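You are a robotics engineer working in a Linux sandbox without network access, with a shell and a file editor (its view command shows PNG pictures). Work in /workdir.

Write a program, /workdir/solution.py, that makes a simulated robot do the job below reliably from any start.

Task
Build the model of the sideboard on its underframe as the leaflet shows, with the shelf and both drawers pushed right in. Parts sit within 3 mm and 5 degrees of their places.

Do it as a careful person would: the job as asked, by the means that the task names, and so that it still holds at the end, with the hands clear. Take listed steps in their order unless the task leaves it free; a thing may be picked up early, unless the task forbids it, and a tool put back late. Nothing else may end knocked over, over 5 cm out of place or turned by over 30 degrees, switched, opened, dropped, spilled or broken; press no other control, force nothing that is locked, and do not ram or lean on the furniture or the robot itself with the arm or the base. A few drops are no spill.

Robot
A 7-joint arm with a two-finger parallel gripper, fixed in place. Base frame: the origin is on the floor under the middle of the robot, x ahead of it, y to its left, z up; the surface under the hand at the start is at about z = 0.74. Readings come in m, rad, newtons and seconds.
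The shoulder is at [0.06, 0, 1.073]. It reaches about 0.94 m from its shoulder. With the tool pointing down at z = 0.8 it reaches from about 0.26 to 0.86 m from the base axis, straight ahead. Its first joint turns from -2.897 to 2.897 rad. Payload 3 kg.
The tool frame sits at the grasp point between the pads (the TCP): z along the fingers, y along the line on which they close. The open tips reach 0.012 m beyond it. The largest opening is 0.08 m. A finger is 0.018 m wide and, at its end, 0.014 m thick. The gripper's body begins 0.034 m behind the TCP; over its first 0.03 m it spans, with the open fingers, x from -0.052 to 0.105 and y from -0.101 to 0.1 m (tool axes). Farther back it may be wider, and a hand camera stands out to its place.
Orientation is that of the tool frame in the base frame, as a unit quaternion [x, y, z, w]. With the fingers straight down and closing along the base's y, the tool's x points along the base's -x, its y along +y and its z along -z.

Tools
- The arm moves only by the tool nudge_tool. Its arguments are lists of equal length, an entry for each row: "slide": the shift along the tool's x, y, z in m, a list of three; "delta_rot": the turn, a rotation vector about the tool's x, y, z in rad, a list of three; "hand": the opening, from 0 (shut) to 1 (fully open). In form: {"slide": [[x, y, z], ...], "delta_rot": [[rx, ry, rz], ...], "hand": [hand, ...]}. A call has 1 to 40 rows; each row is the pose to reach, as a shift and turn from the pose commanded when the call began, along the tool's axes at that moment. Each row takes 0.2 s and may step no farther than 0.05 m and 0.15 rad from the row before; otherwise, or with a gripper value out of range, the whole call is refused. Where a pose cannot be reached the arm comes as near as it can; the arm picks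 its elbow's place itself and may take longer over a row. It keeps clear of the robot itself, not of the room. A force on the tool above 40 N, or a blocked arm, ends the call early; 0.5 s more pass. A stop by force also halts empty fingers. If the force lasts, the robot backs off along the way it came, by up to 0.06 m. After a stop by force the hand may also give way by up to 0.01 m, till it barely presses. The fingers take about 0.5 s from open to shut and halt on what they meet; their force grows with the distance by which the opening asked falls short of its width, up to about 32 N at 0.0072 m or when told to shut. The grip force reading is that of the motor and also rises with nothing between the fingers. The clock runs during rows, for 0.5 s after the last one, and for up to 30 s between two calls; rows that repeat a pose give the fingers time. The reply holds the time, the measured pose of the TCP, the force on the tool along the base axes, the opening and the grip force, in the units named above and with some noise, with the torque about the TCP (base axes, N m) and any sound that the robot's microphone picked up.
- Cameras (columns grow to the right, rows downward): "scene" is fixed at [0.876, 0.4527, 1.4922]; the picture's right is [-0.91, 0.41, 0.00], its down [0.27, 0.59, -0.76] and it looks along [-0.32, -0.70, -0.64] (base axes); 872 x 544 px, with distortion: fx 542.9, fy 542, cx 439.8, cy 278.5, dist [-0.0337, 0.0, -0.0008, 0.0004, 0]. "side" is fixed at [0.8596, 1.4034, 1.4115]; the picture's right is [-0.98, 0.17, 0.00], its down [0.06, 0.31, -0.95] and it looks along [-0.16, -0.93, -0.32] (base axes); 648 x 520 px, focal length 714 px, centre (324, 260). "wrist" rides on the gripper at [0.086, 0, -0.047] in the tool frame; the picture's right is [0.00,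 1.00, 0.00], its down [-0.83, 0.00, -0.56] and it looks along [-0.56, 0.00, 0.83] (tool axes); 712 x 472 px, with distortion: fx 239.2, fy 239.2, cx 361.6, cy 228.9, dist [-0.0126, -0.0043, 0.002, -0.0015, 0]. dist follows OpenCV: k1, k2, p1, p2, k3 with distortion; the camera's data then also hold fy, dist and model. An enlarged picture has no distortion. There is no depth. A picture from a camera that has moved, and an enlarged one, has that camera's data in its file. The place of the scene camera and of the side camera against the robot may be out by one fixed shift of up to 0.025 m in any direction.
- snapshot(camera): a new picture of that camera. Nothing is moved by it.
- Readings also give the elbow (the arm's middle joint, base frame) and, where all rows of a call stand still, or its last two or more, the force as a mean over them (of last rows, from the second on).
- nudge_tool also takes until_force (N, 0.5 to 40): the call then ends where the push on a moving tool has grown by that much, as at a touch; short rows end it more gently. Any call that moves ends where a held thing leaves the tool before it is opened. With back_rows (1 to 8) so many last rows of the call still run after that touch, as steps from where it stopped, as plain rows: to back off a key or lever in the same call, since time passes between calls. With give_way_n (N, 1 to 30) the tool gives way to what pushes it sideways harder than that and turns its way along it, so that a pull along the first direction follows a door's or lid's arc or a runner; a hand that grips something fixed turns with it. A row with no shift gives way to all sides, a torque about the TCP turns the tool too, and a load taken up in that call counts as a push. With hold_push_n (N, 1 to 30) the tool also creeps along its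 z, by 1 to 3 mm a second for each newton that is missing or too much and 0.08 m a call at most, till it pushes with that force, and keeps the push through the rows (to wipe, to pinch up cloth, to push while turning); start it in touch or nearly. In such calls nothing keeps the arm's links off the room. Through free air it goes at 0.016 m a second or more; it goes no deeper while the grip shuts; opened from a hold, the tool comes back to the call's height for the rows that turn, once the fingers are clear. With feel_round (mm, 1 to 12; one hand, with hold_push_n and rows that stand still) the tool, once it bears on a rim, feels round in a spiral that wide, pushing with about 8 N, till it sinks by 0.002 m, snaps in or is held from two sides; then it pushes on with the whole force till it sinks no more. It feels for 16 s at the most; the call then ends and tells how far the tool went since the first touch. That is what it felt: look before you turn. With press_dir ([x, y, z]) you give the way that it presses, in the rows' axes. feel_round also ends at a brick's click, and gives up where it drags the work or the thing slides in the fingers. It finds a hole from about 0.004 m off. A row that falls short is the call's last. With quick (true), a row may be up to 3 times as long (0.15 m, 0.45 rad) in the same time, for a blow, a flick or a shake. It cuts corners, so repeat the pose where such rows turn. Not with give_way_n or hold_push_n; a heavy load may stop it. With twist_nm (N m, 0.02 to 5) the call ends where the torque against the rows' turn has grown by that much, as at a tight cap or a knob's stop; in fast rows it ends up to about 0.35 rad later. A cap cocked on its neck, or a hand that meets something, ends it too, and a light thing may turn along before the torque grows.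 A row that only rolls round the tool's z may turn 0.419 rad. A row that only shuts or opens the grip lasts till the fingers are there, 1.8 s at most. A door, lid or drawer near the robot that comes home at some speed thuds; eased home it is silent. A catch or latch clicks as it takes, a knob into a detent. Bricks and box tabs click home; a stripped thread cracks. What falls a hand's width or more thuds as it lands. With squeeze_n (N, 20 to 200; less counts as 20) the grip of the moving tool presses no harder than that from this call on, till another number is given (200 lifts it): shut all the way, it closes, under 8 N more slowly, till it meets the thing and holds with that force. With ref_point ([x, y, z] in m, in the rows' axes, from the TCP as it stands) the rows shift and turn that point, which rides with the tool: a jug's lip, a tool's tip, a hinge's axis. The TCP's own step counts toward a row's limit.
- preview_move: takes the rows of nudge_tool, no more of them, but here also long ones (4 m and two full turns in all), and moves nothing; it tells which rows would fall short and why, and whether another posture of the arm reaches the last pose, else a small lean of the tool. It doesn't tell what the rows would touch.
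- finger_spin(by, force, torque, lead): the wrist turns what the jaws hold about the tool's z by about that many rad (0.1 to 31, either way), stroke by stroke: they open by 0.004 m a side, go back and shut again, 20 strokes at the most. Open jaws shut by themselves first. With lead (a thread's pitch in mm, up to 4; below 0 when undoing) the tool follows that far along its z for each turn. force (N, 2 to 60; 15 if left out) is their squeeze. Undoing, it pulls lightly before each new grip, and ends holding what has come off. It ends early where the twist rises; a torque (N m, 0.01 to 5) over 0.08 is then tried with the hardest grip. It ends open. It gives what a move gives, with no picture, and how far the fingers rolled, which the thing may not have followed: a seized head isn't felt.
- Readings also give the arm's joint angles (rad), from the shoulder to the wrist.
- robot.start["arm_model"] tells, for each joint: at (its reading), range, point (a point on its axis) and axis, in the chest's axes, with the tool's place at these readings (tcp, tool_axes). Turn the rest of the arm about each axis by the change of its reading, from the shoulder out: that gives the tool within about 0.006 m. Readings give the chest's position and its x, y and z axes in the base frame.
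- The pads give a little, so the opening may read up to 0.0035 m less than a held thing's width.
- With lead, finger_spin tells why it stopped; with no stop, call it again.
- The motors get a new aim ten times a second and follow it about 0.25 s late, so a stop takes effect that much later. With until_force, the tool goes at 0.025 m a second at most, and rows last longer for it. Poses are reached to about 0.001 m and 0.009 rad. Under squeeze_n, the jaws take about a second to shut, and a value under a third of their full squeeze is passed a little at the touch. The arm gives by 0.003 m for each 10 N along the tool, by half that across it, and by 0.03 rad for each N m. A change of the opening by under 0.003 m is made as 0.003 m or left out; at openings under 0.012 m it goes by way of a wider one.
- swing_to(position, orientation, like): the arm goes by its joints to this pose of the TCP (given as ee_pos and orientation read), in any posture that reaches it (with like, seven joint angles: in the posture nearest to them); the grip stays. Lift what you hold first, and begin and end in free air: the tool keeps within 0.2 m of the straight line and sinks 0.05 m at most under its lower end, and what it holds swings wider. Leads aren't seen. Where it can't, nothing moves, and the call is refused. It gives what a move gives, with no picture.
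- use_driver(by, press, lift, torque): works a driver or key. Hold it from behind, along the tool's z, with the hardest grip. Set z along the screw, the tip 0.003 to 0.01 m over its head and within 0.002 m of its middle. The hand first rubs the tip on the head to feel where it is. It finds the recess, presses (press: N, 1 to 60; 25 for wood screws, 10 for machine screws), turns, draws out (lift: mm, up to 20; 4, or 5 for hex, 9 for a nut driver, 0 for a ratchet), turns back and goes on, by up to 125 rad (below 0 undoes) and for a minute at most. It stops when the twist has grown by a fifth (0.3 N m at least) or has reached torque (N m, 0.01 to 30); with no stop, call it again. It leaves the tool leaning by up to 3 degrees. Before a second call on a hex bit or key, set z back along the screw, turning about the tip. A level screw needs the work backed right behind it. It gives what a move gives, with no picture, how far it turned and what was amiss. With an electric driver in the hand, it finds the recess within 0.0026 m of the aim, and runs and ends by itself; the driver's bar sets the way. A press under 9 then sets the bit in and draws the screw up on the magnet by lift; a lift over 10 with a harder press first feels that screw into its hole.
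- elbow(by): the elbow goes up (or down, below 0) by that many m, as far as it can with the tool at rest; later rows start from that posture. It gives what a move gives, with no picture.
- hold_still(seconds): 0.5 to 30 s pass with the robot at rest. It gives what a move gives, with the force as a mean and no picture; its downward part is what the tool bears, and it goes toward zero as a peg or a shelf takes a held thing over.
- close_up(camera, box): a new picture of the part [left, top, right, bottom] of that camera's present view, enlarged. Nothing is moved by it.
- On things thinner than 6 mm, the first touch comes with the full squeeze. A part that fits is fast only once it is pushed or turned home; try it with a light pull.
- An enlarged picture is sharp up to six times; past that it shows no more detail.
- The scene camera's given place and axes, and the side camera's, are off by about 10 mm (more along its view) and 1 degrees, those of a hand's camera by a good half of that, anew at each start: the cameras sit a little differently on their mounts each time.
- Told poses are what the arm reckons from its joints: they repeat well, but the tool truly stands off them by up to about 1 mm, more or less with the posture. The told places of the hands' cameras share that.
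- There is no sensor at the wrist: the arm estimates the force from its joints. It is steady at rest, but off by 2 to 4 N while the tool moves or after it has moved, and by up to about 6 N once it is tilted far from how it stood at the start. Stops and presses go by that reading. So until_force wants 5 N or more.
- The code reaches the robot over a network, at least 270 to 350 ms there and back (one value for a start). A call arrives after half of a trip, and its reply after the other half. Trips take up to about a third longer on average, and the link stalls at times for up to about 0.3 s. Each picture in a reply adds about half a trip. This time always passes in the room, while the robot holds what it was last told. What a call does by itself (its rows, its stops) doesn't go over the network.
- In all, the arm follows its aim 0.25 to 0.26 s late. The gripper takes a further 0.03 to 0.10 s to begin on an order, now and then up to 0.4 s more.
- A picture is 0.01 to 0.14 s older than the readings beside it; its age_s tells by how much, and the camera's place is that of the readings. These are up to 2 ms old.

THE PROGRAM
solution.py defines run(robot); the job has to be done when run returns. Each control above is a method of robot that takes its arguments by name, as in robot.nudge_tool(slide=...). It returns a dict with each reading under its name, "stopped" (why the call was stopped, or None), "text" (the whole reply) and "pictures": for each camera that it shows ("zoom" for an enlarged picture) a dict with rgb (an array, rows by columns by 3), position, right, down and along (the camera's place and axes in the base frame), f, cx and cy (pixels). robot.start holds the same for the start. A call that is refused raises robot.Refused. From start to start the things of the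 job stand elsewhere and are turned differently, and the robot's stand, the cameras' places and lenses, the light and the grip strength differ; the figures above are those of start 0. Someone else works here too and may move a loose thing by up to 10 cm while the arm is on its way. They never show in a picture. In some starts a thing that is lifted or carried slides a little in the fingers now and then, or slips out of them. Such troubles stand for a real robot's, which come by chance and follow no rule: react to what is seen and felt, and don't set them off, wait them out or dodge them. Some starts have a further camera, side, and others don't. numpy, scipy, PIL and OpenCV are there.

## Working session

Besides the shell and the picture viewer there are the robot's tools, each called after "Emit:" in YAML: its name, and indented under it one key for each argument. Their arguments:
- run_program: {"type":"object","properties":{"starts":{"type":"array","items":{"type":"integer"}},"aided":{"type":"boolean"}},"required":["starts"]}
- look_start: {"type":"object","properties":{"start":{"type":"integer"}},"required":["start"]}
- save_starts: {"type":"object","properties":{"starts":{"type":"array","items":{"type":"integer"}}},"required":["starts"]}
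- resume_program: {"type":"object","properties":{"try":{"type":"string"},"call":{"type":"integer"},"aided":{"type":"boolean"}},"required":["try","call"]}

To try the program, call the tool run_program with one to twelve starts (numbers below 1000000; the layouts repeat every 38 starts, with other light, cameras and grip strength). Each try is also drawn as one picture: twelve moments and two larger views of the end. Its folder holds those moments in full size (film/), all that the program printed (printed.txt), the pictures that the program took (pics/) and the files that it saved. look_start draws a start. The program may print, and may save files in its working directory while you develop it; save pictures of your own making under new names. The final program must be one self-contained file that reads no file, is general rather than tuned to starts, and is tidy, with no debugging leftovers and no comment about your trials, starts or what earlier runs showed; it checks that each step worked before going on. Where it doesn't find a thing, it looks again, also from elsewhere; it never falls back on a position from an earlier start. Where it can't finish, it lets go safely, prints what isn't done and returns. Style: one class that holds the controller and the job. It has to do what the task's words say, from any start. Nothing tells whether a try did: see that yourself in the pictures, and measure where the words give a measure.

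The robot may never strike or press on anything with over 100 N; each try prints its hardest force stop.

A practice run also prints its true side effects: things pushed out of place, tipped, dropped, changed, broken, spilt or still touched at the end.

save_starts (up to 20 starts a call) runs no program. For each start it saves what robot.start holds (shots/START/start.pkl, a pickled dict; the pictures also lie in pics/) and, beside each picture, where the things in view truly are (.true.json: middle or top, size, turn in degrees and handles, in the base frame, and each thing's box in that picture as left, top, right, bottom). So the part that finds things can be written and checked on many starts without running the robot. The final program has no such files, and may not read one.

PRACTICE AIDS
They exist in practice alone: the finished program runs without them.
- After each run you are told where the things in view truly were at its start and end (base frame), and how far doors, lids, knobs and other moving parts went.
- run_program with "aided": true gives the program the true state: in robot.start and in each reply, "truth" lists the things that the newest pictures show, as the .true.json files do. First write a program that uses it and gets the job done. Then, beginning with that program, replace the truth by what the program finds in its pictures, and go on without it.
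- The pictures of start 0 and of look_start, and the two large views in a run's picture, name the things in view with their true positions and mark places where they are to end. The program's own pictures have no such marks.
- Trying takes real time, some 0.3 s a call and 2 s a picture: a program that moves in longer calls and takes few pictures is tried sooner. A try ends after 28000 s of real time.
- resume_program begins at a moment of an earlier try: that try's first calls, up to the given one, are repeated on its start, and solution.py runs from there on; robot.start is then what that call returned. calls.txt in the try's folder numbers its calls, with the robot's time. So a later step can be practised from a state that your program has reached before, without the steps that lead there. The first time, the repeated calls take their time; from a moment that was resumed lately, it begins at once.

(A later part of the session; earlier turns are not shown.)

Emit:
run_program:
  starts: [26,27,28,30,32,34,36,37,38,40,41,42]

```text
start 26: the program ran to its end; ended at 1050 s after 545 calls; force stops 0; side effects: none; picture: runs/032_start26/film.png
truly, at the start (base frame, m): model underframe middle [0.439, 0.383, 0.762], turned -52.0 degrees; bottom board middle [0.228, 0.429, 0.746], turned -44.0 degrees; top board middle [0.16, 0.357, 0.746], turned -44.0 degrees; bottom board middle [0.514, 0.145, 0.746], turned 137.0 degrees; top board middle [0.448, 0.065, 0.746], turned -46.0 degrees; upright middle [0.203, 0.714, 0.801], turned -144.0 degrees; upright middle [0.231, 0.734, 0.801], turned -144.0 degrees; grooved upright middle [0.146, 0.673, 0.801], turned -144.0 degrees; grooved upright middle [0.175, 0.693, 0.801], turned -144.0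 degrees; upright middle [0.26, 0.754, 0.801], turned -144.0 degrees; wide back panel middle [0.745, 0.11, 0.795], turned -36.0 degrees; narrow back panel middle [0.765, 0.138, 0.795], turned -36.0 degrees; narrow back panel middle [0.786, 0.167, 0.795], turned -36.0 degrees; wide back panel middle [0.807, 0.195, 0.795], turned -36.0 degrees; striped model door middle [0.704, 0.054, 0.795], turned -36.0 degrees; striped model door middle [0.724, 0.082, 0.795], turned -36.0 degrees
truly, at the end (base frame, m): model underframe middle [0.441, 0.384, 0.762], turned -52.0 degrees; bottom board middle [0.459, 0.398, 0.781], turned 128.0 degrees; top board middle [0.459, 0.398, 0.878], turned -52.0 degrees; bottom board middle [0.423, 0.371, 0.781], turned -52.0 degrees; top board middle [0.424, 0.371, 0.878], turned 128.0 degrees; upright middle [0.394, 0.446, 0.83], turned 128.0 degrees; upright middle [0.341, 0.513, 0.83], turned 128.0 degrees; grooved upright middle [0.441, 0.385, 0.83], turned -53.0 degrees; grooved upright middle [0.489, 0.323, 0.83], turned 128.0 degrees; upright middle [0.541, 0.256, 0.83], turned 128.0 degrees; wide back panel middle [0.398, 0.504, 0.828], turned 128.0 degrees; narrow back panel middle [0.448, 0.439, 0.828], turned 128.0 degrees; narrow back panel middle [0.496, 0.378, 0.828], turned 128.0 degrees; wide back panel middle [0.546, 0.313, 0.828], turned -52.0 degrees; striped model door middle [0.336, 0.456, 0.828], turned 128.0 degrees; striped model door middle [0.484, 0.266, 0.828], turned -52.0 degrees
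The sideboard is built.

start 27: the program ran to its end; ended at 1758 s after 901 calls; force stops 0; side effects: none; picture: runs/032_start27/film.png
truly, at the start (base frame, m): model underframe middle [0.518, 0.4, 0.762], turned 158.0 degrees; bottom board middle [0.208, 0.487, 0.746], turned -46.0 degrees; top board middle [0.162, 0.384, 0.746], turned -40.0 degrees; bottom board middle [0.537, 0.167, 0.746], turned 134.0 degrees; top board middle [0.435, 0.136, 0.746], turned -49.0 degrees; upright middle [0.226, 0.711, 0.801], turned -117.0 degrees; upright middle [0.242, 0.743, 0.801], turned -117.0 degrees; grooved upright middle [0.195, 0.649, 0.801], turned -117.0 degrees; grooved upright middle [0.21, 0.68, 0.801], turned -117.0 degrees; upright middle [0.258, 0.774, 0.801], turned -117.0 degrees; wide back panel middle [0.777, 0.168, 0.795], turned -33.0 degrees; narrow back panel middle [0.796, 0.198, 0.795], turned -33.0 degrees; narrow back panel middle [0.815, 0.227, 0.795], turned -33.0 degrees; wide back panel middle [0.834, 0.257, 0.795], turned -33.0 degrees; striped model door middle [0.74, 0.109, 0.795], turned -33.0 degrees; striped model door middle [0.758, 0.139, 0.795], turned -33.0 degrees
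truly, at the end (base frame, m): model underframe middle [0.521, 0.401, 0.762], turned 158.0 degrees; bottom board middle [0.513, 0.381, 0.781], turned -22.0 degrees; top board middle [0.53, 0.423, 0.878], turned 158.0 degrees; bottom board middle [0.53, 0.422, 0.781], turned 158.0 degrees; top board middle [0.513, 0.381, 0.878], turned -22.0 degrees; upright middle [0.449, 0.431, 0.83], turned 158.0 degrees; upright middle [0.37, 0.462, 0.83], turned 158.0 degrees; grooved upright middle [0.522, 0.402, 0.83], turned -22.0 degrees; grooved upright middle [0.594, 0.373, 0.83], turned 158.0 degrees; upright middle [0.673, 0.341, 0.83], turned 158.0 degrees; wide back panel middle [0.425, 0.482, 0.828], turned -22.0 degrees; narrow back panel middle [0.5, 0.452, 0.828], turned -22.0 degrees; narrow back panel middle [0.572, 0.423, 0.828], turned -22.0 degrees; wide back panel middle [0.648, 0.392, 0.828], turned -22.0 degrees; striped model door middle [0.396, 0.41, 0.828], turned -22.0 degrees; striped model door middle [0.619, 0.32, 0.828], turned -22.0 degrees
^^^^^
  File "solution.py", line 1780, in view_model
    view = self.look(None if points is None else apply(self.model.pose, points))
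  File "solution.py", line 1927, in look
    s.flush(); v = super().look(points); v.marks = []; v.n = s.robot.n; s.last = v
                   ~~~~~~~~~~~~^^^^^^^^
  File "solution.py", line 1103, in look
    reply = reply or self.robot.snapshot(camera="wrist")
                     ~~~~~~~~~~~~~~~~~~~^^^^^^^^^^^^^^^^
  File "solution.py", line 1905, in call
    if s.n > CAP: raise RuntimeError('cap')
                  ^^^^^^^^^^^^^^^^^^^^^^^^^
RuntimeError: cap

start 28: the program ran to its end; ended at 1149 s after 588 calls; force stops 0; side effects: none; picture: runs/032_start28/film.png
truly, at the start (base frame, m): model underframe middle [0.43, -0.342, 0.762], turned 35.0 degrees; bottom board middle [0.508, -0.092, 0.746], turned -140.0 degrees; top board middle [0.421, -0.047, 0.746], turned -132.0 degrees; bottom board middle [0.224, -0.379, 0.746], turned 48.0 degrees; top board middle [0.109, -0.342, 0.746], turned -134.0 degrees; upright middle [0.738, -0.113, 0.801], turned 144.0 degrees; upright middle [0.766, -0.133, 0.801], turned 144.0 degrees; grooved upright middle [0.681, -0.072, 0.801], turned 144.0 degrees; grooved upright middle [0.709, -0.092, 0.801], turned 144.0 degrees; upright middle [0.795, -0.153, 0.801], turned 144.0 degrees; wide back panel middle [0.185, -0.649, 0.795], turned -119.0 degrees; narrow back panel middle [0.215, -0.666, 0.795], turned -119.0 degrees; narrow back panel middle [0.246, -0.682, 0.795], turned -119.0 degrees; wide back panel middle [0.277, -0.699, 0.795], turned -119.0 degrees; striped model door middle [0.123, -0.615, 0.795], turned -119.0 degrees; striped model door middle [0.154, -0.632, 0.795], turned -119.0 degrees
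truly, at the end (base frame, m): model underframe middle [0.43, -0.342, 0.762], turned 35.0 degrees; bottom board middle [0.417, -0.324, 0.781], turned -145.0 degrees; top board middle [0.418, -0.324, 0.878], turned -145.0 degrees; bottom board middle [0.443, -0.361, 0.781], turned 35.0 degrees; top board middle [0.444, -0.361, 0.878], turned 35.0 degrees; upright middle [0.494, -0.297, 0.83], turned 35.0 degrees; upright middle [0.564, -0.248, 0.83], turned 35.0 degrees; grooved upright middle [0.431, -0.342, 0.83], turned -145.0 degrees; grooved upright middle [0.367, -0.387, 0.83], turned 35.0 degrees; upright middle [0.297, -0.436, 0.83], turned 35.0 degrees; wide back panel middle [0.552, -0.305, 0.828], turned 35.0 degrees; narrow back panel middle [0.485, -0.352, 0.828], turned 35.0 degrees; narrow back panel middle [0.421, -0.397, 0.828], turned 35.0 degrees; wide back panel middle [0.354, -0.443, 0.828], turned -145.0 degrees; striped model door middle [0.507, -0.241, 0.828], turned 35.0 degrees; striped model door middle [0.309, -0.38, 0.828], turned -145.0 degrees
The sideboard is built.

start 30: the program ran to its end; ended at 1052 s after 538 calls; force stops 0; side effects: none; picture: runs/032_start30/film.png
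truly, at the start (base frame, m): model underframe middle [0.347, 0.484, 0.762], turned -34.0 degrees; bottom board middle [0.091, 0.569, 0.746], turned -45.0 degrees; top board middle [0.071, 0.482, 0.746], turned -40.0 degrees; bottom board middle [0.386, 0.26, 0.746], turned 136.0 degrees; top board middle [0.335, 0.185, 0.746], turned -42.0 degrees; upright middle [0.125, 0.783, 0.801], turned -134.0 degrees; upright middle [0.149, 0.808, 0.801], turned -134.0 degrees; grooved upright middle [0.076, 0.732, 0.801], turned -134.0 degrees; grooved upright middle [0.101, 0.757, 0.801], turned -134.0 degrees; upright middle [0.173, 0.833, 0.801], turned -134.0 degrees; wide back panel middle [0.687, 0.267, 0.795], turned -69.0 degrees; narrow back panel middle [0.72, 0.279, 0.795], turned -69.0 degrees; narrow back panel middle [0.753, 0.292, 0.795], turned -69.0 degrees; wide back panel middle [0.785, 0.304, 0.795], turned -69.0 degrees; striped model door middle [0.622, 0.242, 0.795], turned -69.0 degrees; striped model door middle [0.654, 0.254, 0.795], turned -69.0 degrees
truly, at the end (base frame, m): model underframe middle [0.351, 0.489, 0.762], turned -34.0 degrees; bottom board middle [0.339, 0.47, 0.781], turned -34.0 degrees; top board middle [0.339, 0.471, 0.878], turned -34.0 degrees; bottom board middle [0.364, 0.507, 0.781], turned 146.0 degrees; top board middle [0.364, 0.508, 0.878], turned 146.0 degrees; upright middle [0.287, 0.533, 0.83], turned 145.0 degrees; upright middle [0.216, 0.581, 0.83], turned -34.0 degrees; grooved upright middle [0.351, 0.489, 0.83], turned -35.0 degrees; grooved upright middle [0.416, 0.445, 0.83], turned 145.0 degrees; upright middle [0.486, 0.397, 0.83], turned 146.0 degrees; wide back panel middle [0.273, 0.589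, 0.828], turned -34.0 degrees; narrow back panel middle [0.341, 0.543, 0.828], turned -34.0 degrees; narrow back panel middle [0.405, 0.5, 0.828], turned 146.0 degrees; wide back panel middle [0.473, 0.453, 0.828], turned 146.0 degrees; striped model door middle [0.229, 0.525, 0.828], turned -34.0 degrees; striped model door middle [0.429, 0.389, 0.828], turned 146.0 degrees
The sideboard is built.

start 32: the program ran to its end; ended at 1004 s after 494 calls; force stops 0; side effects: none; picture: runs/032_start32/film.png
truly, at the start (base frame, m): model underframe middle [0.61, 0.051, 0.762], turned 66.0 degrees; bottom board middle [0.46, 0.213, 0.746], turned -90.0 degrees; top board middle [0.368, 0.27, 0.746], turned -92.0 degrees; bottom board middle [0.439, -0.164, 0.746], turned 93.0 degrees; top board middle [0.353, -0.155, 0.745], turned -87.0 degrees; upright middle [0.681, 0.411, 0.801], turned 179.0 degrees; upright middle [0.716, 0.41, 0.801], turned 179.0 degrees; grooved upright middle [0.611, 0.413, 0.801], turned 179.0 degrees; grooved upright middle [0.646, 0.412, 0.801], turned 179.0 degrees; upright middle [0.751, 0.409, 0.801], turned 179.0 degrees; wide back panel middle [0.679, -0.359, 0.795], turned -99.0 degrees; narrow back panel middle [0.714, -0.364, 0.795], turned -99.0 degrees; narrow back panel middle [0.748, -0.37, 0.795], turned -99.0 degrees; wide back panel middle [0.783, -0.375, 0.795], turned -99.0 degrees; striped model door middle [0.61, -0.348, 0.795], turned -99.0 degrees; striped model door middle [0.644, -0.354, 0.795], turned -99.0 degrees
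truly, at the end (base frame, m): model underframe middle [0.611, 0.051, 0.762], turned 65.0 degrees; bottom board middle [0.591, 0.061, 0.781], turned -115.0 degrees; top board middle [0.591, 0.061, 0.878], turned -115.0 degrees; bottom board middle [0.632, 0.042, 0.781], turned 65.0 degrees; top board middle [0.632, 0.042, 0.878], turned 65.0 degrees; upright middle [0.644, 0.122, 0.83], turned 65.0 degrees; upright middle [0.679, 0.2, 0.83], turned 65.0 degrees; grooved upright middle [0.612, 0.051, 0.83], turned -115.0 degrees; grooved upright middle [0.579, -0.02, 0.83], turned 65.0 degrees; upright middle [0.544, -0.097, 0.83], turned -115.0 degrees; wide back panel middle [0.697, 0.145, 0.828], turned 65.0 degrees; narrow back panel middle [0.663, 0.071, 0.828], turned 66.0 degrees; narrow back panel middle [0.631, 0.0, 0.828], turned 65.0 degrees; wide back panel middle [0.596, -0.075, 0.828], turned -114.0 degrees; striped model door middle [0.626, 0.177, 0.828], turned 65.0 degrees; striped model door middle [0.526, -0.043, 0.828], turned 66.0 degrees
The sideboard is built.

start 34: the program ran to its end; ended at 638 s after 326 calls; force stops 0; side effects: none; picture: runs/032_start34/film.png
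truly, at the start (base frame, m): model underframe middle [0.564, 0.036, 0.762], turned -64.0 degrees; bottom board middle [0.421, 0.23, 0.746], turned -90.0 degrees; top board middle [0.338, 0.25, 0.746], turned -93.0 degrees; bottom board middle [0.414, -0.175, 0.746], turned 89.0 degrees; top board middle [0.329, -0.154, 0.746], turned -87.0 degrees; upright middle [0.588, 0.466, 0.801], turned 173.0 degrees; upright middle [0.623, 0.462, 0.801], turned 173.0 degrees; grooved upright middle [0.518, 0.473, 0.801], turned 173.0 degrees; grooved upright middle [0.553, 0.469, 0.801], turned 173.0 degrees; upright middle [0.657, 0.458, 0.801], turned 173.0 degrees; wide back panel middle [0.651, -0.349, 0.795], turned -101.0 degrees; narrow back panel middle [0.686, -0.356, 0.795], turned -101.0 degrees; narrow back panel middle [0.72, -0.362, 0.795], turned -101.0 degrees; wide back panel middle [0.754, -0.369, 0.795], turned -101.0 degrees; striped model door middle [0.583, -0.335, 0.795], turned -101.0 degrees; striped model door middle [0.617, -0.342, 0.795], turned -101.0 degrees
truly, at the end (base frame, m): model underframe middle [0.565, 0.035, 0.762], turned -64.0 degrees; bottom board middle [0.544, 0.025, 0.781], turned -64.0 degrees; top board middle [0.338, 0.25, 0.746], turned -93.0 degrees; bottom board middle [0.585, 0.045, 0.781], turned 116.0 degrees; top board middle [0.329, -0.154, 0.746], turned -87.0 degrees; upright middle [0.53, 0.105, 0.83], turned 116.0 degrees; upright middle [0.493, 0.181, 0.83], turned 116.0 degrees; grooved upright middle [0.565, 0.035, 0.83], turned -64.0 degrees; grooved upright middle [0.599, -0.035, 0.83], turned 116.0 degrees; upright middle [0.636, -0.112, 0.83], turned 116.0 degrees; wide back panel middle [0.547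, 0.16, 0.828], turned -64.0 degrees; narrow back panel middle [0.583, 0.087, 0.828], turned -64.0 degrees; narrow back panel middle [0.617, 0.016, 0.828], turned -64.0 degrees; wide back panel middle [0.653, -0.057, 0.828], turned -64.0 degrees; striped model door middle [0.477, 0.126, 0.828], turned -64.0 degrees; striped model door middle [0.583, -0.091, 0.828], turned -64.0 degrees
Stopped: the arm doesn't get to where it has to be. Not done: back top board, front top board, shelf, lower drawer, upper drawer.

start 36: the program ran to its end; ended at 1063 s after 505 calls; force stops 0; side effects: none; picture: runs/032_start36/film.png
truly, at the start (base frame, m): model underframe middle [0.563, 0.086, 0.762], turned -103.0 degrees; bottom board middle [0.419, 0.272, 0.746], turned -92.0 degrees; top board middle [0.346, 0.29, 0.746], turned -91.0 degrees; bottom board middle [0.403, -0.167, 0.746], turned 90.0 degrees; top board middle [0.322, -0.181, 0.746], turned -93.0 degrees; upright middle [0.562, 0.458, 0.801], turned 169.0 degrees; upright middle [0.596, 0.451, 0.801], turned 169.0 degrees; grooved upright middle [0.494, 0.472, 0.801], turned 169.0 degrees; grooved upright middle [0.528, 0.465, 0.801], turned 169.0 degrees; upright middle [0.631, 0.444, 0.801], turned 169.0 degrees; wide back panel middle [0.675, -0.243, 0.795], turned -97.0 degrees; narrow back panel middle [0.709, -0.248, 0.795], turned -97.0 degrees; narrow back panel middle [0.744, -0.252, 0.795], turned -97.0 degrees; wide back panel middle [0.779, -0.256, 0.795], turned -97.0 degrees; striped model door middle [0.605, -0.235, 0.795], turned -97.0 degrees; striped model door middle [0.64, -0.239, 0.795], turned -97.0 degrees
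truly, at the end (base frame, m): model underframe middle [0.564, 0.085, 0.762], turned -103.0 degrees; bottom board middle [0.542, 0.091, 0.781], turned -103.0 degrees; top board middle [0.542, 0.091, 0.878], turned -103.0 degrees; bottom board middle [0.586, 0.08, 0.781], turned 77.0 degrees; top board middle [0.586, 0.08, 0.878], turned 77.0 degrees; upright middle [0.582, 0.161, 0.83], turned 77.0 degrees; upright middle [0.601, 0.244, 0.83], turned 77.0 degrees; grooved upright middle [0.564, 0.086, 0.83], turned -104.0 degrees; grooved upright middle [0.546, 0.01, 0.83], turned 77.0 degrees; upright middle [0.527, -0.073, 0.83], turned 77.0 degrees; wide back panel middle [0.629, 0.194, 0.828], turned -103.0 degrees; narrow back panel middle [0.61, 0.114, 0.828], turned 76.0 degrees; narrow back panel middle [0.592, 0.038, 0.828], turned 77.0 degrees; wide back panel middle [0.574, -0.04, 0.828], turned 77.0 degrees; striped model door middle [0.554, 0.211, 0.828], turned 77.0 degrees; striped model door middle [0.499, -0.023, 0.828], turned 76.0 degrees
Stopped: the top board was not found again. Not done: front top board, shelf, lower drawer, upper drawer.

start 37: the program ran to its end; ended at 1092 s after 526 calls; force stops 0; side effects: none; picture: runs/032_start37/film.png
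truly, at the start (base frame, m): model underframe middle [0.392, 0.423, 0.762], turned -38.0 degrees; bottom board middle [0.152, 0.522, 0.746], turned -45.0 degrees; top board middle [0.098, 0.439, 0.746], turned -51.0 degrees; bottom board middle [0.415, 0.223, 0.746], turned 135.0 degrees; top board middle [0.39, 0.136, 0.746], turned -47.0 degrees; upright middle [0.13, 0.746, 0.801], turned -143.0 degrees; upright middle [0.158, 0.767, 0.801], turned -143.0 degrees; grooved upright middle [0.074, 0.704, 0.801], turned -143.0 degrees; grooved upright middle [0.102, 0.725, 0.801], turned -143.0 degrees; upright middle [0.186, 0.789, 0.801], turned -143.0 degrees; wide back panel middle [0.733, 0.25, 0.795], turned -55.0 degrees; narrow back panel middle [0.761, 0.269, 0.795], turned -55.0 degrees; narrow back panel middle [0.79, 0.289, 0.795], turned -55.0 degrees; wide back panel middle [0.819, 0.309, 0.795], turned -55.0 degrees; striped model door middle [0.675, 0.21, 0.795], turned -55.0 degrees; striped model door middle [0.704, 0.23, 0.795], turned -55.0 degrees
truly, at the end (base frame, m): model underframe middle [0.393, 0.425, 0.762], turned -38.0 degrees; bottom board middle [0.379, 0.408, 0.781], turned -38.0 degrees; top board middle [0.379, 0.408, 0.878], turned 142.0 degrees; bottom board middle [0.407, 0.443, 0.781], turned 142.0 degrees; top board middle [0.407, 0.443, 0.878], turned -38.0 degrees; upright middle [0.331, 0.473, 0.83], turned 142.0 degrees; upright middle [0.264, 0.526, 0.83], turned 142.0 degrees; grooved upright middle [0.393, 0.426, 0.83], turned -38.0 degrees; grooved upright middle [0.454, 0.378, 0.83], turned 142.0 degrees; upright middle [0.521, 0.325, 0.83], turned 142.0 degrees; wide back panel middle [0.321, 0.53, 0.828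], turned 142.0 degrees; narrow back panel middle [0.385, 0.48, 0.828], turned 142.0 degrees; narrow back panel middle [0.448, 0.432, 0.828], turned -38.0 degrees; wide back panel middle [0.511, 0.382, 0.828], turned 142.0 degrees; striped model door middle [0.274, 0.469, 0.828], turned 142.0 degrees; striped model door middle [0.464, 0.321, 0.828], turned -38.0 degrees
The sideboard is built.

start 38: the program ran to its end; ended at 1767 s after 727 calls; force stops 0; side effects: none; picture: runs/032_start38/film.png
truly, at the start (base frame, m): model underframe middle [0.464, -0.271, 0.762], turned 49.0 degrees; bottom board middle [0.548, -0.023, 0.746], turned -136.0 degrees; top board middle [0.483, 0.018, 0.746], turned -137.0 degrees; bottom board middle [0.23, -0.359, 0.746], turned 48.0 degrees; top board middle [0.189, -0.275, 0.746], turned -132.0 degrees; upright middle [0.835, -0.076, 0.801], turned 156.0 degrees; upright middle [0.867, -0.09, 0.801], turned 156.0 degrees; grooved upright middle [0.771, -0.048, 0.801], turned 156.0 degrees; grooved upright middle [0.803, -0.062, 0.801], turned 156.0 degrees; upright middle [0.899, -0.105, 0.801], turned 156.0 degrees; wide back panel middle [0.269, -0.612, 0.795], turned -157.0 degrees; narrow back panel middle [0.282, -0.644, 0.795], turned -157.0 degrees; narrow back panel middle [0.296, -0.676, 0.795], turned -157.0 degrees; wide back panel middle [0.31, -0.708, 0.795], turned -157.0 degrees; striped model door middle [0.241, -0.547, 0.795], turned -157.0 degrees; striped model door middle [0.255, -0.58, 0.795], turned -157.0 degrees
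truly, at the end (base frame, m): model underframe middle [0.464, -0.272, 0.762], turned 49.0 degrees; bottom board middle [0.447, -0.257, 0.781], turned -131.0 degrees; top board middle [0.448, -0.257, 0.878], turned -131.0 degrees; bottom board middle [0.481, -0.287, 0.781], turned 49.0 degrees; top board middle [0.482, -0.287, 0.878], turned -131.0 degrees; upright middle [0.516, -0.213, 0.83], turned 49.0 degrees; upright middle [0.572, -0.149, 0.83], turned -131.0 degrees; grooved upright middle [0.465, -0.272, 0.83], turned -132.0 degrees; grooved upright middle [0.413, -0.331, 0.83], turned 49.0 degrees; upright middle [0.357, -0.394, 0.83], turned 49.0 degrees; wide back panel middle [0.573, -0.207, 0.828], turned 49.0 degrees; narrow back panel middle [0.519, -0.268, 0.828], turned 49.0 degrees; narrow back panel middle [0.468, -0.327, 0.828], turned 49.0 degrees; wide back panel middle [0.414, -0.388, 0.828], turned -131.0 degrees; striped model door middle [0.515, -0.156, 0.828], turned 49.0 degrees; striped model door middle [0.356, -0.337, 0.828], turned -131.0 degrees
Stopped: the arm doesn't get to where it has to be. Not done: lower drawer, upper drawer.

start 40: the program ran to its end; ended at 1051 s after 505 calls; force stops 0; side effects: none; picture: runs/032_start40/film.png
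truly, at the start (base frame, m): model underframe middle [0.648, 0.061, 0.762], turned -114.0 degrees; bottom board middle [0.473, 0.245, 0.745], turned 85.0 degrees; top board middle [0.376, 0.231, 0.746], turned -94.0 degrees; bottom board middle [0.458, -0.133, 0.746], turned 92.0 degrees; top board middle [0.376, -0.153, 0.746], turned -87.0 degrees; upright middle [0.688, 0.419, 0.801], turned 179.0 degrees; upright middle [0.723, 0.418, 0.801], turned 179.0 degrees; grooved upright middle [0.618, 0.42, 0.801], turned 179.0 degrees; grooved upright middle [0.653, 0.42, 0.801], turned 179.0 degrees; upright middle [0.758, 0.417, 0.801], turned 179.0 degrees; wide back panel middle [0.721, -0.313, 0.795], turned -98.0 degrees; narrow back panel middle [0.756, -0.318, 0.795], turned -98.0 degrees; narrow back panel middle [0.79, -0.323, 0.795], turned -98.0 degrees; wide back panel middle [0.825, -0.328, 0.795], turned -98.0 degrees; striped model door middle [0.652, -0.302, 0.795], turned -98.0 degrees; striped model door middle [0.686, -0.307, 0.795], turned -98.0 degrees
truly, at the end (base frame, m): model underframe middle [0.651, 0.061, 0.762], turned -115.0 degrees; bottom board middle [0.631, 0.071, 0.781], turned -115.0 degrees; top board middle [0.631, 0.071, 0.878], turned -115.0 degrees; bottom board middle [0.672, 0.052, 0.781], turned 65.0 degrees; top board middle [0.672, 0.052, 0.878], turned 65.0 degrees; upright middle [0.684, 0.132, 0.83], turned 65.0 degrees; upright middle [0.72, 0.209, 0.83], turned 65.0 degrees; grooved upright middle [0.652, 0.062, 0.83], turned -115.0 degrees; grooved upright middle [0.619, -0.009, 0.83], turned 65.0 degrees; upright middle [0.583, -0.086, 0.83], turned -115.0 degrees; wide back panel middle [0.737, 0.155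, 0.828], turned 65.0 degrees; narrow back panel middle [0.703, 0.081, 0.828], turned 65.0 degrees; narrow back panel middle [0.671, 0.01, 0.828], turned 65.0 degrees; wide back panel middle [0.636, -0.064, 0.828], turned -115.0 degrees; striped model door middle [0.667, 0.187, 0.828], turned 65.0 degrees; striped model door middle [0.566, -0.031, 0.828], turned 65.0 degrees
The sideboard is built.

start 41: the program ran to its end; ended at 1391 s after 662 calls; force stops 0; side effects: none; picture: runs/032_start41/film.png
truly, at the start (base frame, m): model underframe middle [0.488, -0.277, 0.762], turned -139.0 degrees; bottom board middle [0.543, -0.05, 0.746], turned -136.0 degrees; top board middle [0.478, -0.001, 0.746], turned -138.0 degrees; bottom board middle [0.257, -0.359, 0.746], turned 45.0 degrees; top board middle [0.169, -0.291, 0.746], turned -136.0 degrees; upright middle [0.777, 0.004, 0.801], turned 130.0 degrees; upright middle [0.799, -0.022, 0.801], turned 130.0 degrees; grooved upright middle [0.732, 0.058, 0.801], turned 130.0 degrees; grooved upright middle [0.754, 0.031, 0.801], turned 130.0 degrees; upright middle [0.822, -0.049, 0.801], turned 130.0 degrees; wide back panel middle [0.297, -0.631, 0.795], turned -129.0 degrees; narrow back panel middle [0.324, -0.653, 0.795], turned -129.0 degrees; narrow back panel middle [0.351, -0.675, 0.795], turned -129.0 degrees; wide back panel middle [0.379, -0.697, 0.795], turned -129.0 degrees; striped model door middle [0.242, -0.587, 0.795], turned -129.0 degrees; striped model door middle [0.269, -0.609, 0.795], turned -129.0 degrees
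truly, at the end (base frame, m): model underframe middle [0.489, -0.278, 0.762], turned -139.0 degrees; bottom board middle [0.475, -0.261, 0.781], turned -139.0 degrees; top board middle [0.475, -0.261, 0.878], turned -139.0 degrees; bottom board middle [0.504, -0.295, 0.781], turned 41.0 degrees; top board middle [0.504, -0.295, 0.878], turned 41.0 degrees; upright middle [0.548, -0.227, 0.83], turned 41.0 degrees; upright middle [0.613, -0.172, 0.83], turned 41.0 degrees; grooved upright middle [0.49, -0.278, 0.83], turned -139.0 degrees; grooved upright middle [0.43, -0.329, 0.83], turned 41.0 degrees; upright middle [0.366, -0.384, 0.83], turned 41.0 degrees; wide back panel middle [0.606, -0.229, 0.828], turned 41.0 degrees; narrow back panel middle [0.544, -0.282, 0.828], turned 41.0 degrees; narrow back panel middle [0.485, -0.333, 0.828], turned 41.0 degrees; wide back panel middle [0.424, -0.386, 0.828], turned 40.0 degrees; striped model door middle [0.556, -0.17, 0.828], turned 41.0 degrees; striped model door middle [0.373, -0.327, 0.828], turned -139.0 degrees
Stopped: the arm doesn't get to where it has to be. Not done: lower drawer, upper drawer.

start 42: the program ran to its end; ended at 1073 s after 545 calls; force stops 0; side effects: none; picture: runs/032_start42/film.png
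truly, at the start (base frame, m): model underframe middle [0.443, 0.48, 0.762], turned 140.0 degrees; bottom board middle [0.166, 0.49, 0.746], turned -48.0 degrees; top board middle [0.094, 0.455, 0.746], turned -47.0 degrees; bottom board middle [0.437, 0.237, 0.746], turned 141.0 degrees; top board middle [0.38, 0.161, 0.746], turned -41.0 degrees; upright middle [0.178, 0.76, 0.801], turned -123.0 degrees; upright middle [0.198, 0.789, 0.801], turned -123.0 degrees; grooved upright middle [0.14, 0.701, 0.801], turned -123.0 degrees; grooved upright middle [0.159, 0.73, 0.801], turned -123.0 degrees; upright middle [0.217, 0.818, 0.801], turned -123.0 degrees; wide back panel middle [0.742, 0.244, 0.795], turned -39.0 degrees; narrow back panel middle [0.764, 0.271, 0.795], turned -39.0 degrees; narrow back panel middle [0.786, 0.298, 0.795], turned -39.0 degrees; wide back panel middle [0.808, 0.325, 0.795], turned -39.0 degrees; striped model door middle [0.698, 0.189, 0.795], turned -39.0 degrees; striped model door middle [0.72, 0.216, 0.795], turned -39.0 degrees
truly, at the end (base frame, m): model underframe middle [0.456, 0.496, 0.762], turned 141.0 degrees; bottom board middle [0.442, 0.479, 0.781], turned -39.0 degrees; top board middle [0.442, 0.479, 0.878], turned -39.0 degrees; bottom board middle [0.47, 0.514, 0.781], turned 141.0 degrees; top board middle [0.471, 0.515, 0.878], turned 141.0 degrees; upright middle [0.396, 0.546, 0.83], turned 141.0 degrees; upright middle [0.33, 0.599, 0.83], turned -39.0 degrees; grooved upright middle [0.456, 0.497, 0.83], turned -39.0 degrees; grooved upright middle [0.517, 0.448, 0.83], turned 141.0 degrees; upright middle [0.583, 0.395, 0.83], turned -39.0 degrees; wide back panel middle [0.386, 0.602, 0.828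], turned 141.0 degrees; narrow back panel middle [0.45, 0.551, 0.828], turned 141.0 degrees; narrow back panel middle [0.511, 0.503, 0.828], turned -39.0 degrees; wide back panel middle [0.574, 0.451, 0.828], turned 141.0 degrees; striped model door middle [0.338, 0.542, 0.828], turned 141.0 degrees; striped model door middle [0.526, 0.391, 0.828], turned -39.0 degrees
The sideboard is built.
```

```bash
cd /workdir; python3 dr.py 032 26,27,28,30,32,34,36,37,38,40,41,42 330; for s in 34 38 41; do echo == $s; grep -v -E "^ +(locate|hold|kept|measure|likeliest)|look" runs/032_start$s/log.txt | tail -24 | cut -c1-190; done
```

```text
== 26
14: M SLIP ck334 s.92 M su su off1.5
== 27
11: M SLIP ck361 s.90 n0.09 down n0.12 down M s.95 n0.10 down n0.12 down M s.95 n0.10 down n0.12 down M s.95 n0.10 down n0.12 down M s.90 n0.11 down n0.12 down M s.90 n0.11 down n0.12 down M off0.4
15: M SLIP ck710 s.92 n0.09 down n0.08 down M
== 28
== 30
== 32
== 34
== 36
7: M SLIP ck188 s.95 n3.61 DRAG s.94 n0.13 M off0.0
11: M SLIP ck330 s.90 n0.09 M off0.4
14: M SLIP ck489 s.26 s.46
== 37
== 38
5: n0.08 M SLIP ck133 s.86 M off0.4
13: M off2.4 M down M SLIP ck396 s.91 M off1.6
15: M SLIP ck460 s.91 n0.10 down n0.09 down M s.98 n0.09 down M s.82 M s.83 M s.82 M s.83 M s.84 M s.83 M s.81 M s.84 M s.83 M s.82 M s.83 M s.83 M
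16: n0.06 down M miss@709 miss@711 miss@714 miss@716 down
== 40
== 41
1: M SLIP ck50 s.92 M off0.5
4: M SLIP ck116 s.83 M off0.5
12: M SLIP ck323 s.94 n8.19 DRAG s.95 n0.37 M SLIP ck373 s.74 s.72 M off0.3
13: M su SLIP ck439 s.90 M off1.3
== 42
== 34
     swivel [-0.37 -0.08 -0.07  2.83 -0.02  0.39  0.71] [-0.24 -0.08 -0.2   2.83 -0.06  0.39  0.73] [0.00 0.00 0.00 | 0.0 0.0 0.0] 
     swivel [-0.37 -0.08 -0.07  2.83 -0.02  0.39  0.71] [-0.24 -0.08 -0.2   2.83 -0.06  0.39  0.73] [0.00 0.00 0.00 | 0.0 0.0 0.0] 
     swivel [-0.37 -0.08 -0.07  2.83 -0.02  0.39  0.71] [-0.24 -0.08 -0.2   2.83 -0.06  0.39  0.73] [0.00 0.00 0.00 | 0.0 0.0 0.0] 
     swivel [-0.37 -0.08 -0.07  2.83 -0.02  0.39  0.71] [-0.24 -0.08 -0.2   2.83 -0.06  0.39  0.73] [0.00 0.00 0.00 | 0.0 0.0 0.0] 
     swivel [-0.37 -0.08 -0.07  2.83 -0.02  0.39  0.71] [-0.24 -0.08 -0.2   2.83 -0.06  0.39  0.73] [0.00 0.00 0.00 | 0.0 0.0 0.0] 
     swivel [-0.37 -0.08 -0.07  2.83 -0.02  0.39  0.71] [-0.24 -0.08 -0.2   2.83 -0.06  0.39  0.73] [0.00 0.00 0.00 | 0.0 0.0 0.0] 
     swivel [-0.37 -0.08 -0.07  2.83 -0.02  0.39  0.71] [-0.24 -0.08 -0.2   2.83 -0.06  0.39  0.73] [0.00 0.00 0.00 | 0.0 0.0 0.0] 
     swivel [-0.37 -0.08 -0.07  2.83 -0.02  0.39  0.71] [-0.24 -0.08 -0.2   2.83 -0.06  0.39  0.73] [0.00 0.00 0.00 | 0.0 0.0 0.0] 
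     swivel [-0.37 -0.08 -0.07  2.83 -0.02  0.39  0.71] [-0.24 -0.08 -0.2   2.83 -0.06  0.39  0.73] [0.00 0.00 0.00 | 0.0 0.0 0.0] 
     swivel [-0.37 -0.08 -0.07  2.83 -0.02  0.39  0.71] [-0.24 -0.08 -0.2   2.83 -0.06  0.39  0.73] [0.00 0.00 0.00 | 0.0 0.0 0.0] 
     swivel [-0.37 -0.08 -0.07  2.83 -0.02  0.39  0.71] [-0.24 -0.08 -0.2   2.83 -0.06  0.39  0.73] [0.00 0.00 0.00 | 0.0 0.0 0.0] 
     swivel [-0.37 -0.08 -0.07  2.83 -0.02  0.39  0.71] [-0.24 -0.08 -0.2   2.83 -0.06  0.39  0.73] [0.00 0.00 0.00 | 0.0 0.0 0.0] 
     swivel [-0.37 -0.08 -0.07  2.83 -0.02  0.39  0.71] [-0.24 -0.08 -0.2   2.83 -0.06  0.39  0.73] [0.00 0.00 0.00 | 0.0 0.0 0.0] 
     swivel [-0.37 -0.08 -0.07  2.83 -0.02  0.39  0.71] [-0.24 -0.08 -0.2   2.83 -0.06  0.39  0.73] [0.00 0.00 0.00 | 0.0 0.0 0.0] 
     swivel [-0.37 -0.08 -0.07  2.83 -0.02  0.39  0.71] [-0.24 -0.08 -0.2   2.83 -0.06  0.39  0.73] [0.00 0.00 0.00 | 0.0 0.0 0.0] 
     swivel [-0.37 -0.08 -0.07  2.83 -0.02  0.39  0.71] [-0.24 -0.08 -0.2   2.83 -0.06  0.39  0.73] [0.00 0.00 0.00 | 0.0 0.0 0.0] 
     swivel [-0.37 -0.08 -0.07  2.83 -0.02  0.39  0.71] [-0.24 -0.08 -0.2   2.83 -0.06  0.39  0.73] [0.00 0.00 0.00 | 0.0 0.0 0.0] 
     swivel [-0.37 -0.08 -0.07  2.83 -0.02  0.39  0.71] [-0.24 -0.08 -0.2   2.83 -0.06  0.39  0.73] [0.00 0.00 0.00 | 0.0 0.0 0.0] 
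     swivel [-0.37 -0.08 -0.07  2.83 -0.02  0.39  0.71] [-0.24 -0.08 -0.2   2.83 -0.06  0.39  0.73] [0.00 0.00 0.00 | 0.0 0.0 0.0] 
     swivel [-0.37 -0.08 -0.07  2.83 -0.02  0.39  0.71] [-0.24 -0.08 -0.2   2.83 -0.06  0.39  0.73] [0.00 0.00 0.00 | 0.0 0.0 0.0] 
     swivel [-0.37 -0.08 -0.07  2.83 -0.02  0.39  0.71] [-0.24 -0.08 -0.2   2.83 -0.06  0.39  0.73] [0.00 0.00 0.00 | 0.0 0.0 0.0] 
     plan cost 0.2 0 0
 325 t637 send n12  err [0.28 0.13 0.26 | 1.5 -2.4 1.8] F[0.47, 0.49, 0.44] q-0.1,-0.4,-0.3,2.5,-0.1,1.1,0.1 w52.0  
END real 1479
== 38
     plan cost 151.3 0.11 0
     swivel [ 1.79  1.05 -2.08  3.04  1.38  0.7  -0.77] [ 1.7   1.21 -1.99  3.03  1.48  0.87 -0.8 ] [-0.13 -0.22 0.18 | 1.2 -0.4 -3.0] 
     swivel [ 1.9   0.91 -2.19  3.05  1.27  0.55 -0.72] [ 1.7   1.2  -2.    3.03  1.47  0.86 -0.79] [0.01 0.07 -0.12 | -1.2 0.4 3.0] 
 714 t1740 send n9  err [1.02 -1.24 155.34 | 3.5 6.0 -2.9] F[-1.7, 0.4, -3.6] q1.6,1.4,-1.9,3.0,1.5,1.0,-0.8 w69.3 [39.52 -109.92 202.09 | -6.8 -1.3 -2.9] MISS
       {'out of reach, approached as far as the arm can': 'row 5 (row 5: joint 4 at its end (1 is at the shoulder); short by 0.039 m and 0.0 rad)'}
     plan cost 172.2 0 0
     plan cost 177.2 0.11 0
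     swivel [ 1.81  1.01 -2.1   3.04  1.36  0.66 -0.76] [ 1.67  1.28 -1.96  3.03  1.51  0.94 -0.8 ] [-0.11 -0.08 -0.06 | 1.2 -0.4 -3.0] 
 716 t1744 send n9  err [0.92 -1.64 155.14 | 3.5 6.0 -2.9] F[-1.2, -0.4, -2.2] q1.6,1.3,-1.9,3.0,1.5,1.0,-0.8 w69.3 [39.88 -109.73 201.89 | -6.8 -1.3 -2.9] MISS
       {'out of reach, approached as far as the arm can': 'row 5 (row 5: joint 4 at its end (1 is at the shoulder); short by 0.038 m and 0.0 rad)'}
NOTE down lies [ 0.04  0.52  0.78 -0.43 -0.21 -0.46] effort 0.01 then 0.01 [-303.43 -74.91 -0.54 | 3.4 0.1 329.4]
     plan cost 68.3 0 0
     plan cost 32.9 0.11 0
 717 t1751 send n20  err [-0.11 0.01 0.15 | -4.5 -2.1 1.8] F[0.3, 0.0, -0.7] q1.6,1.4,-1.2,2.4,2.0,0.8,-0.5 w69.3  
     swivel [ 1.49  1.15 -1.16  2.37  1.89  0.54 -0.64] [ 1.47  1.1  -1.13  2.36  1.88  0.5  -0.66] [-0.14 -0.00 -0.27 | 3.8 -0.2 -0.3] 
 719 t1754 send n1  err [-0.11 -0.39 -0.75 | 5.8 0.3 4.4] F[0.8, -0.5, -1.0] q1.5,1.1,-1.1,2.4,1.9,0.5,-0.7 w69.3  
 721 t1756 send n3  err [0.27 -0.01 -0.38 | -4.6 1.8 4.0] F[-0.9, 1.1, -2.3] q1.4,1.2,-1.1,2.3,2.0,0.5,-0.7 w69.3  
 722 t1758 send n3 {'until_force': 10} err [0.17 0.09 0.32 | -5.0 -0.1 4.1] F[-1.2, 0.6, -1.7] q1.4,1.2,-1.1,2.3,2.0,0.5,-0.7 w69.3  
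 723 t1759 send n5  err [0.47 0.19 0.52 | -3.1 -0.5 4.6] F[-0.1, -1.3, -0.8] q1.4,1.2,-1.1,2.3,2.0,0.5,-0.7 w69.3  
 724 t1761 send n1  err [0.47 0.29 0.52 | -2.8 0.9 -3.9] F[-0.63, -2.25, -1.67] q1.4,1.2,-1.0,2.3,2.0,0.5,-0.7 w80.0  
 725 t1763 send n6  err [-0.53 -0.11 0.22 | -2.8 0.9 -3.9] F[2.0, -0.2, -2.0] q1.5,1.0,-1.2,2.4,1.8,0.5,-0.6 w80.0  
     plan cost 4.3 0 0
 726 t1767 send n12  err [-0.90 -0.47 -0.42 | 2.1 -4.0 -1.4] F[-1.52, 1.08, 0.0] q2.0,0.9,-2.1,2.4,0.7,1.3,-0.6 w80.0  
END real 3696
== 41
     swivel [-1.15  0.1   0.83  2.49  2.15 -0.35 -1.72] [-1.16  0.1   0.84  2.49  2.13 -0.35 -1.7 ] [-0.07 0.29 0.14 | 0.6 -2.8 -2.0] 
     swivel [-1.52  0.16  1.23  2.53  1.96 -0.41 -1.53] [-1.49  0.15  1.2   2.52  1.98 -0.41 -1.56] [0.20 -0.29 0.13 | 2.0 3.7 1.4] 
     swivel [-1.14  0.1   0.82  2.49  2.15 -0.36 -1.72] [-1.07  0.09  0.75  2.48  2.16 -0.35 -1.73] [-0.14 -0.13 0.07 | -1.4 -3.9 1.2] 
     swivel [-1.45  0.14  1.15  2.52  2.   -0.39 -1.57] [-1.42  0.13  1.12  2.51  2.02 -0.39 -1.59] [-0.05 -0.36 -0.20 | 1.2 2.0 1.6] 
     swivel [-1.69  0.26  1.41  2.56  1.81 -0.5  -1.42] [-1.67  0.26  1.39  2.55  1.84 -0.49 -1.44] [0.15 0.28 0.26 | 1.6 3.5 -0.4] 
     swivel [-1.41  0.12  1.16  2.59  1.8  -0.35 -1.32] [-1.46  0.14  1.16  2.52  2.   -0.39 -1.58] [0.02 -0.09 -0.45 | -2.0 -3.7 -1.4] 
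     swivel [-1.7   0.28  1.43  2.56  1.8  -0.51 -1.41] [-1.69  0.27  1.41  2.55  1.82 -0.5  -1.43] [-0.24 0.30 0.11 | -1.9 3.8 4.1] 
     swivel [-1.48  0.15  1.22  2.58  1.81 -0.39 -1.35] [-1.53  0.17  1.24  2.52  1.98 -0.42 -1.56] [-0.01 -0.15 -0.33 | 2.8 2.9 -3.4] 
     swivel [-1.19  0.11  0.87  2.48  2.16 -0.36 -1.73] [-1.19  0.1   0.86  2.48  2.16 -0.36 -1.74] [-0.01 -0.15 -0.33 | -0.4 -0.2 -1.8] 
     swivel [-0.8   0.08  0.45  2.45  2.3  -0.34 -1.87] [-0.95  0.09  0.61  2.46  2.24 -0.35 -1.81] [0.25 -0.15 0.22 | 0.4 0.2 1.8] 
     swivel [-0.56  0.08  0.2   2.44  2.37 -0.33 -1.95] [-0.71  0.08  0.35  2.45  2.31 -0.33 -1.89] [-0.02 0.08 0.12 | 0.0 0.0 0.0] 
     plan cost 4929.0 0 0
     plan cost 4934.0 0.11 0
     plan cost 5729.0 0.11 0.18
     plan cost 118.8 0.05 0.05
 654 t1376 send n2  err [0.00 -0.00 0.00 | -0.0 0.0 0.0] F[-0.76, -1.72, 1.46] q-0.7,0.1,0.4,2.4,2.3,-0.3,-1.9 w0.0  
     swivel [-1.1   0.1   0.77  2.47  2.19 -0.36 -1.77] [-0.96  0.09  0.63  2.47  2.23 -0.34 -1.8 ] [0.42 -0.16 0.25 | -0.0 -0.0 -0.0] 
     swivel [-1.35  0.12  1.03  2.5   2.09 -0.38 -1.66] [-1.32  0.12  1.01  2.49  2.1  -0.38 -1.67] [-0.09 0.22 -0.07 | 0.6 -0.2 2.6] 
 657 t1382 send n2  err [-0.49 0.24 -0.40 | -4.5 0.6 4.8] F[-2.6, -1.3, 3.8] q-1.7,-0.5,1.4,2.8,2.3,0.2,-1.6 w0.0  
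     swivel [-1.67 -0.52  1.39  2.78  2.32  0.25 -1.55] [-1.68 -0.53  1.4   2.78  2.31  0.26 -1.55] [0.21 -0.78 0.48 | 0.1 3.8 -1.8] 
 659 t1384 send n2  err [-0.04 0.45 0.52 | -4.8 -5.9 3.0] F[-2.2, -0.6, 1.7] q-1.6,-0.6,1.3,2.8,2.4,0.4,-1.6 w0.0  
     swivel [-1.63 -0.94  1.44  2.91  2.24  0.61 -1.22] [-1.63 -0.93  1.43  2.91  2.25  0.6  -1.24] [-0.20 -0.12 -0.05 | -1.8 -3.2 3.6] 
 661 t1390 send n14  err [0.51 0.93 0.44 | -1.9 0.6 5.8] F[-1.68, -0.6, -0.02] q-1.8,-0.8,1.0,2.4,0.7,1.3,-0.6 w0.0  
END real 3072
```

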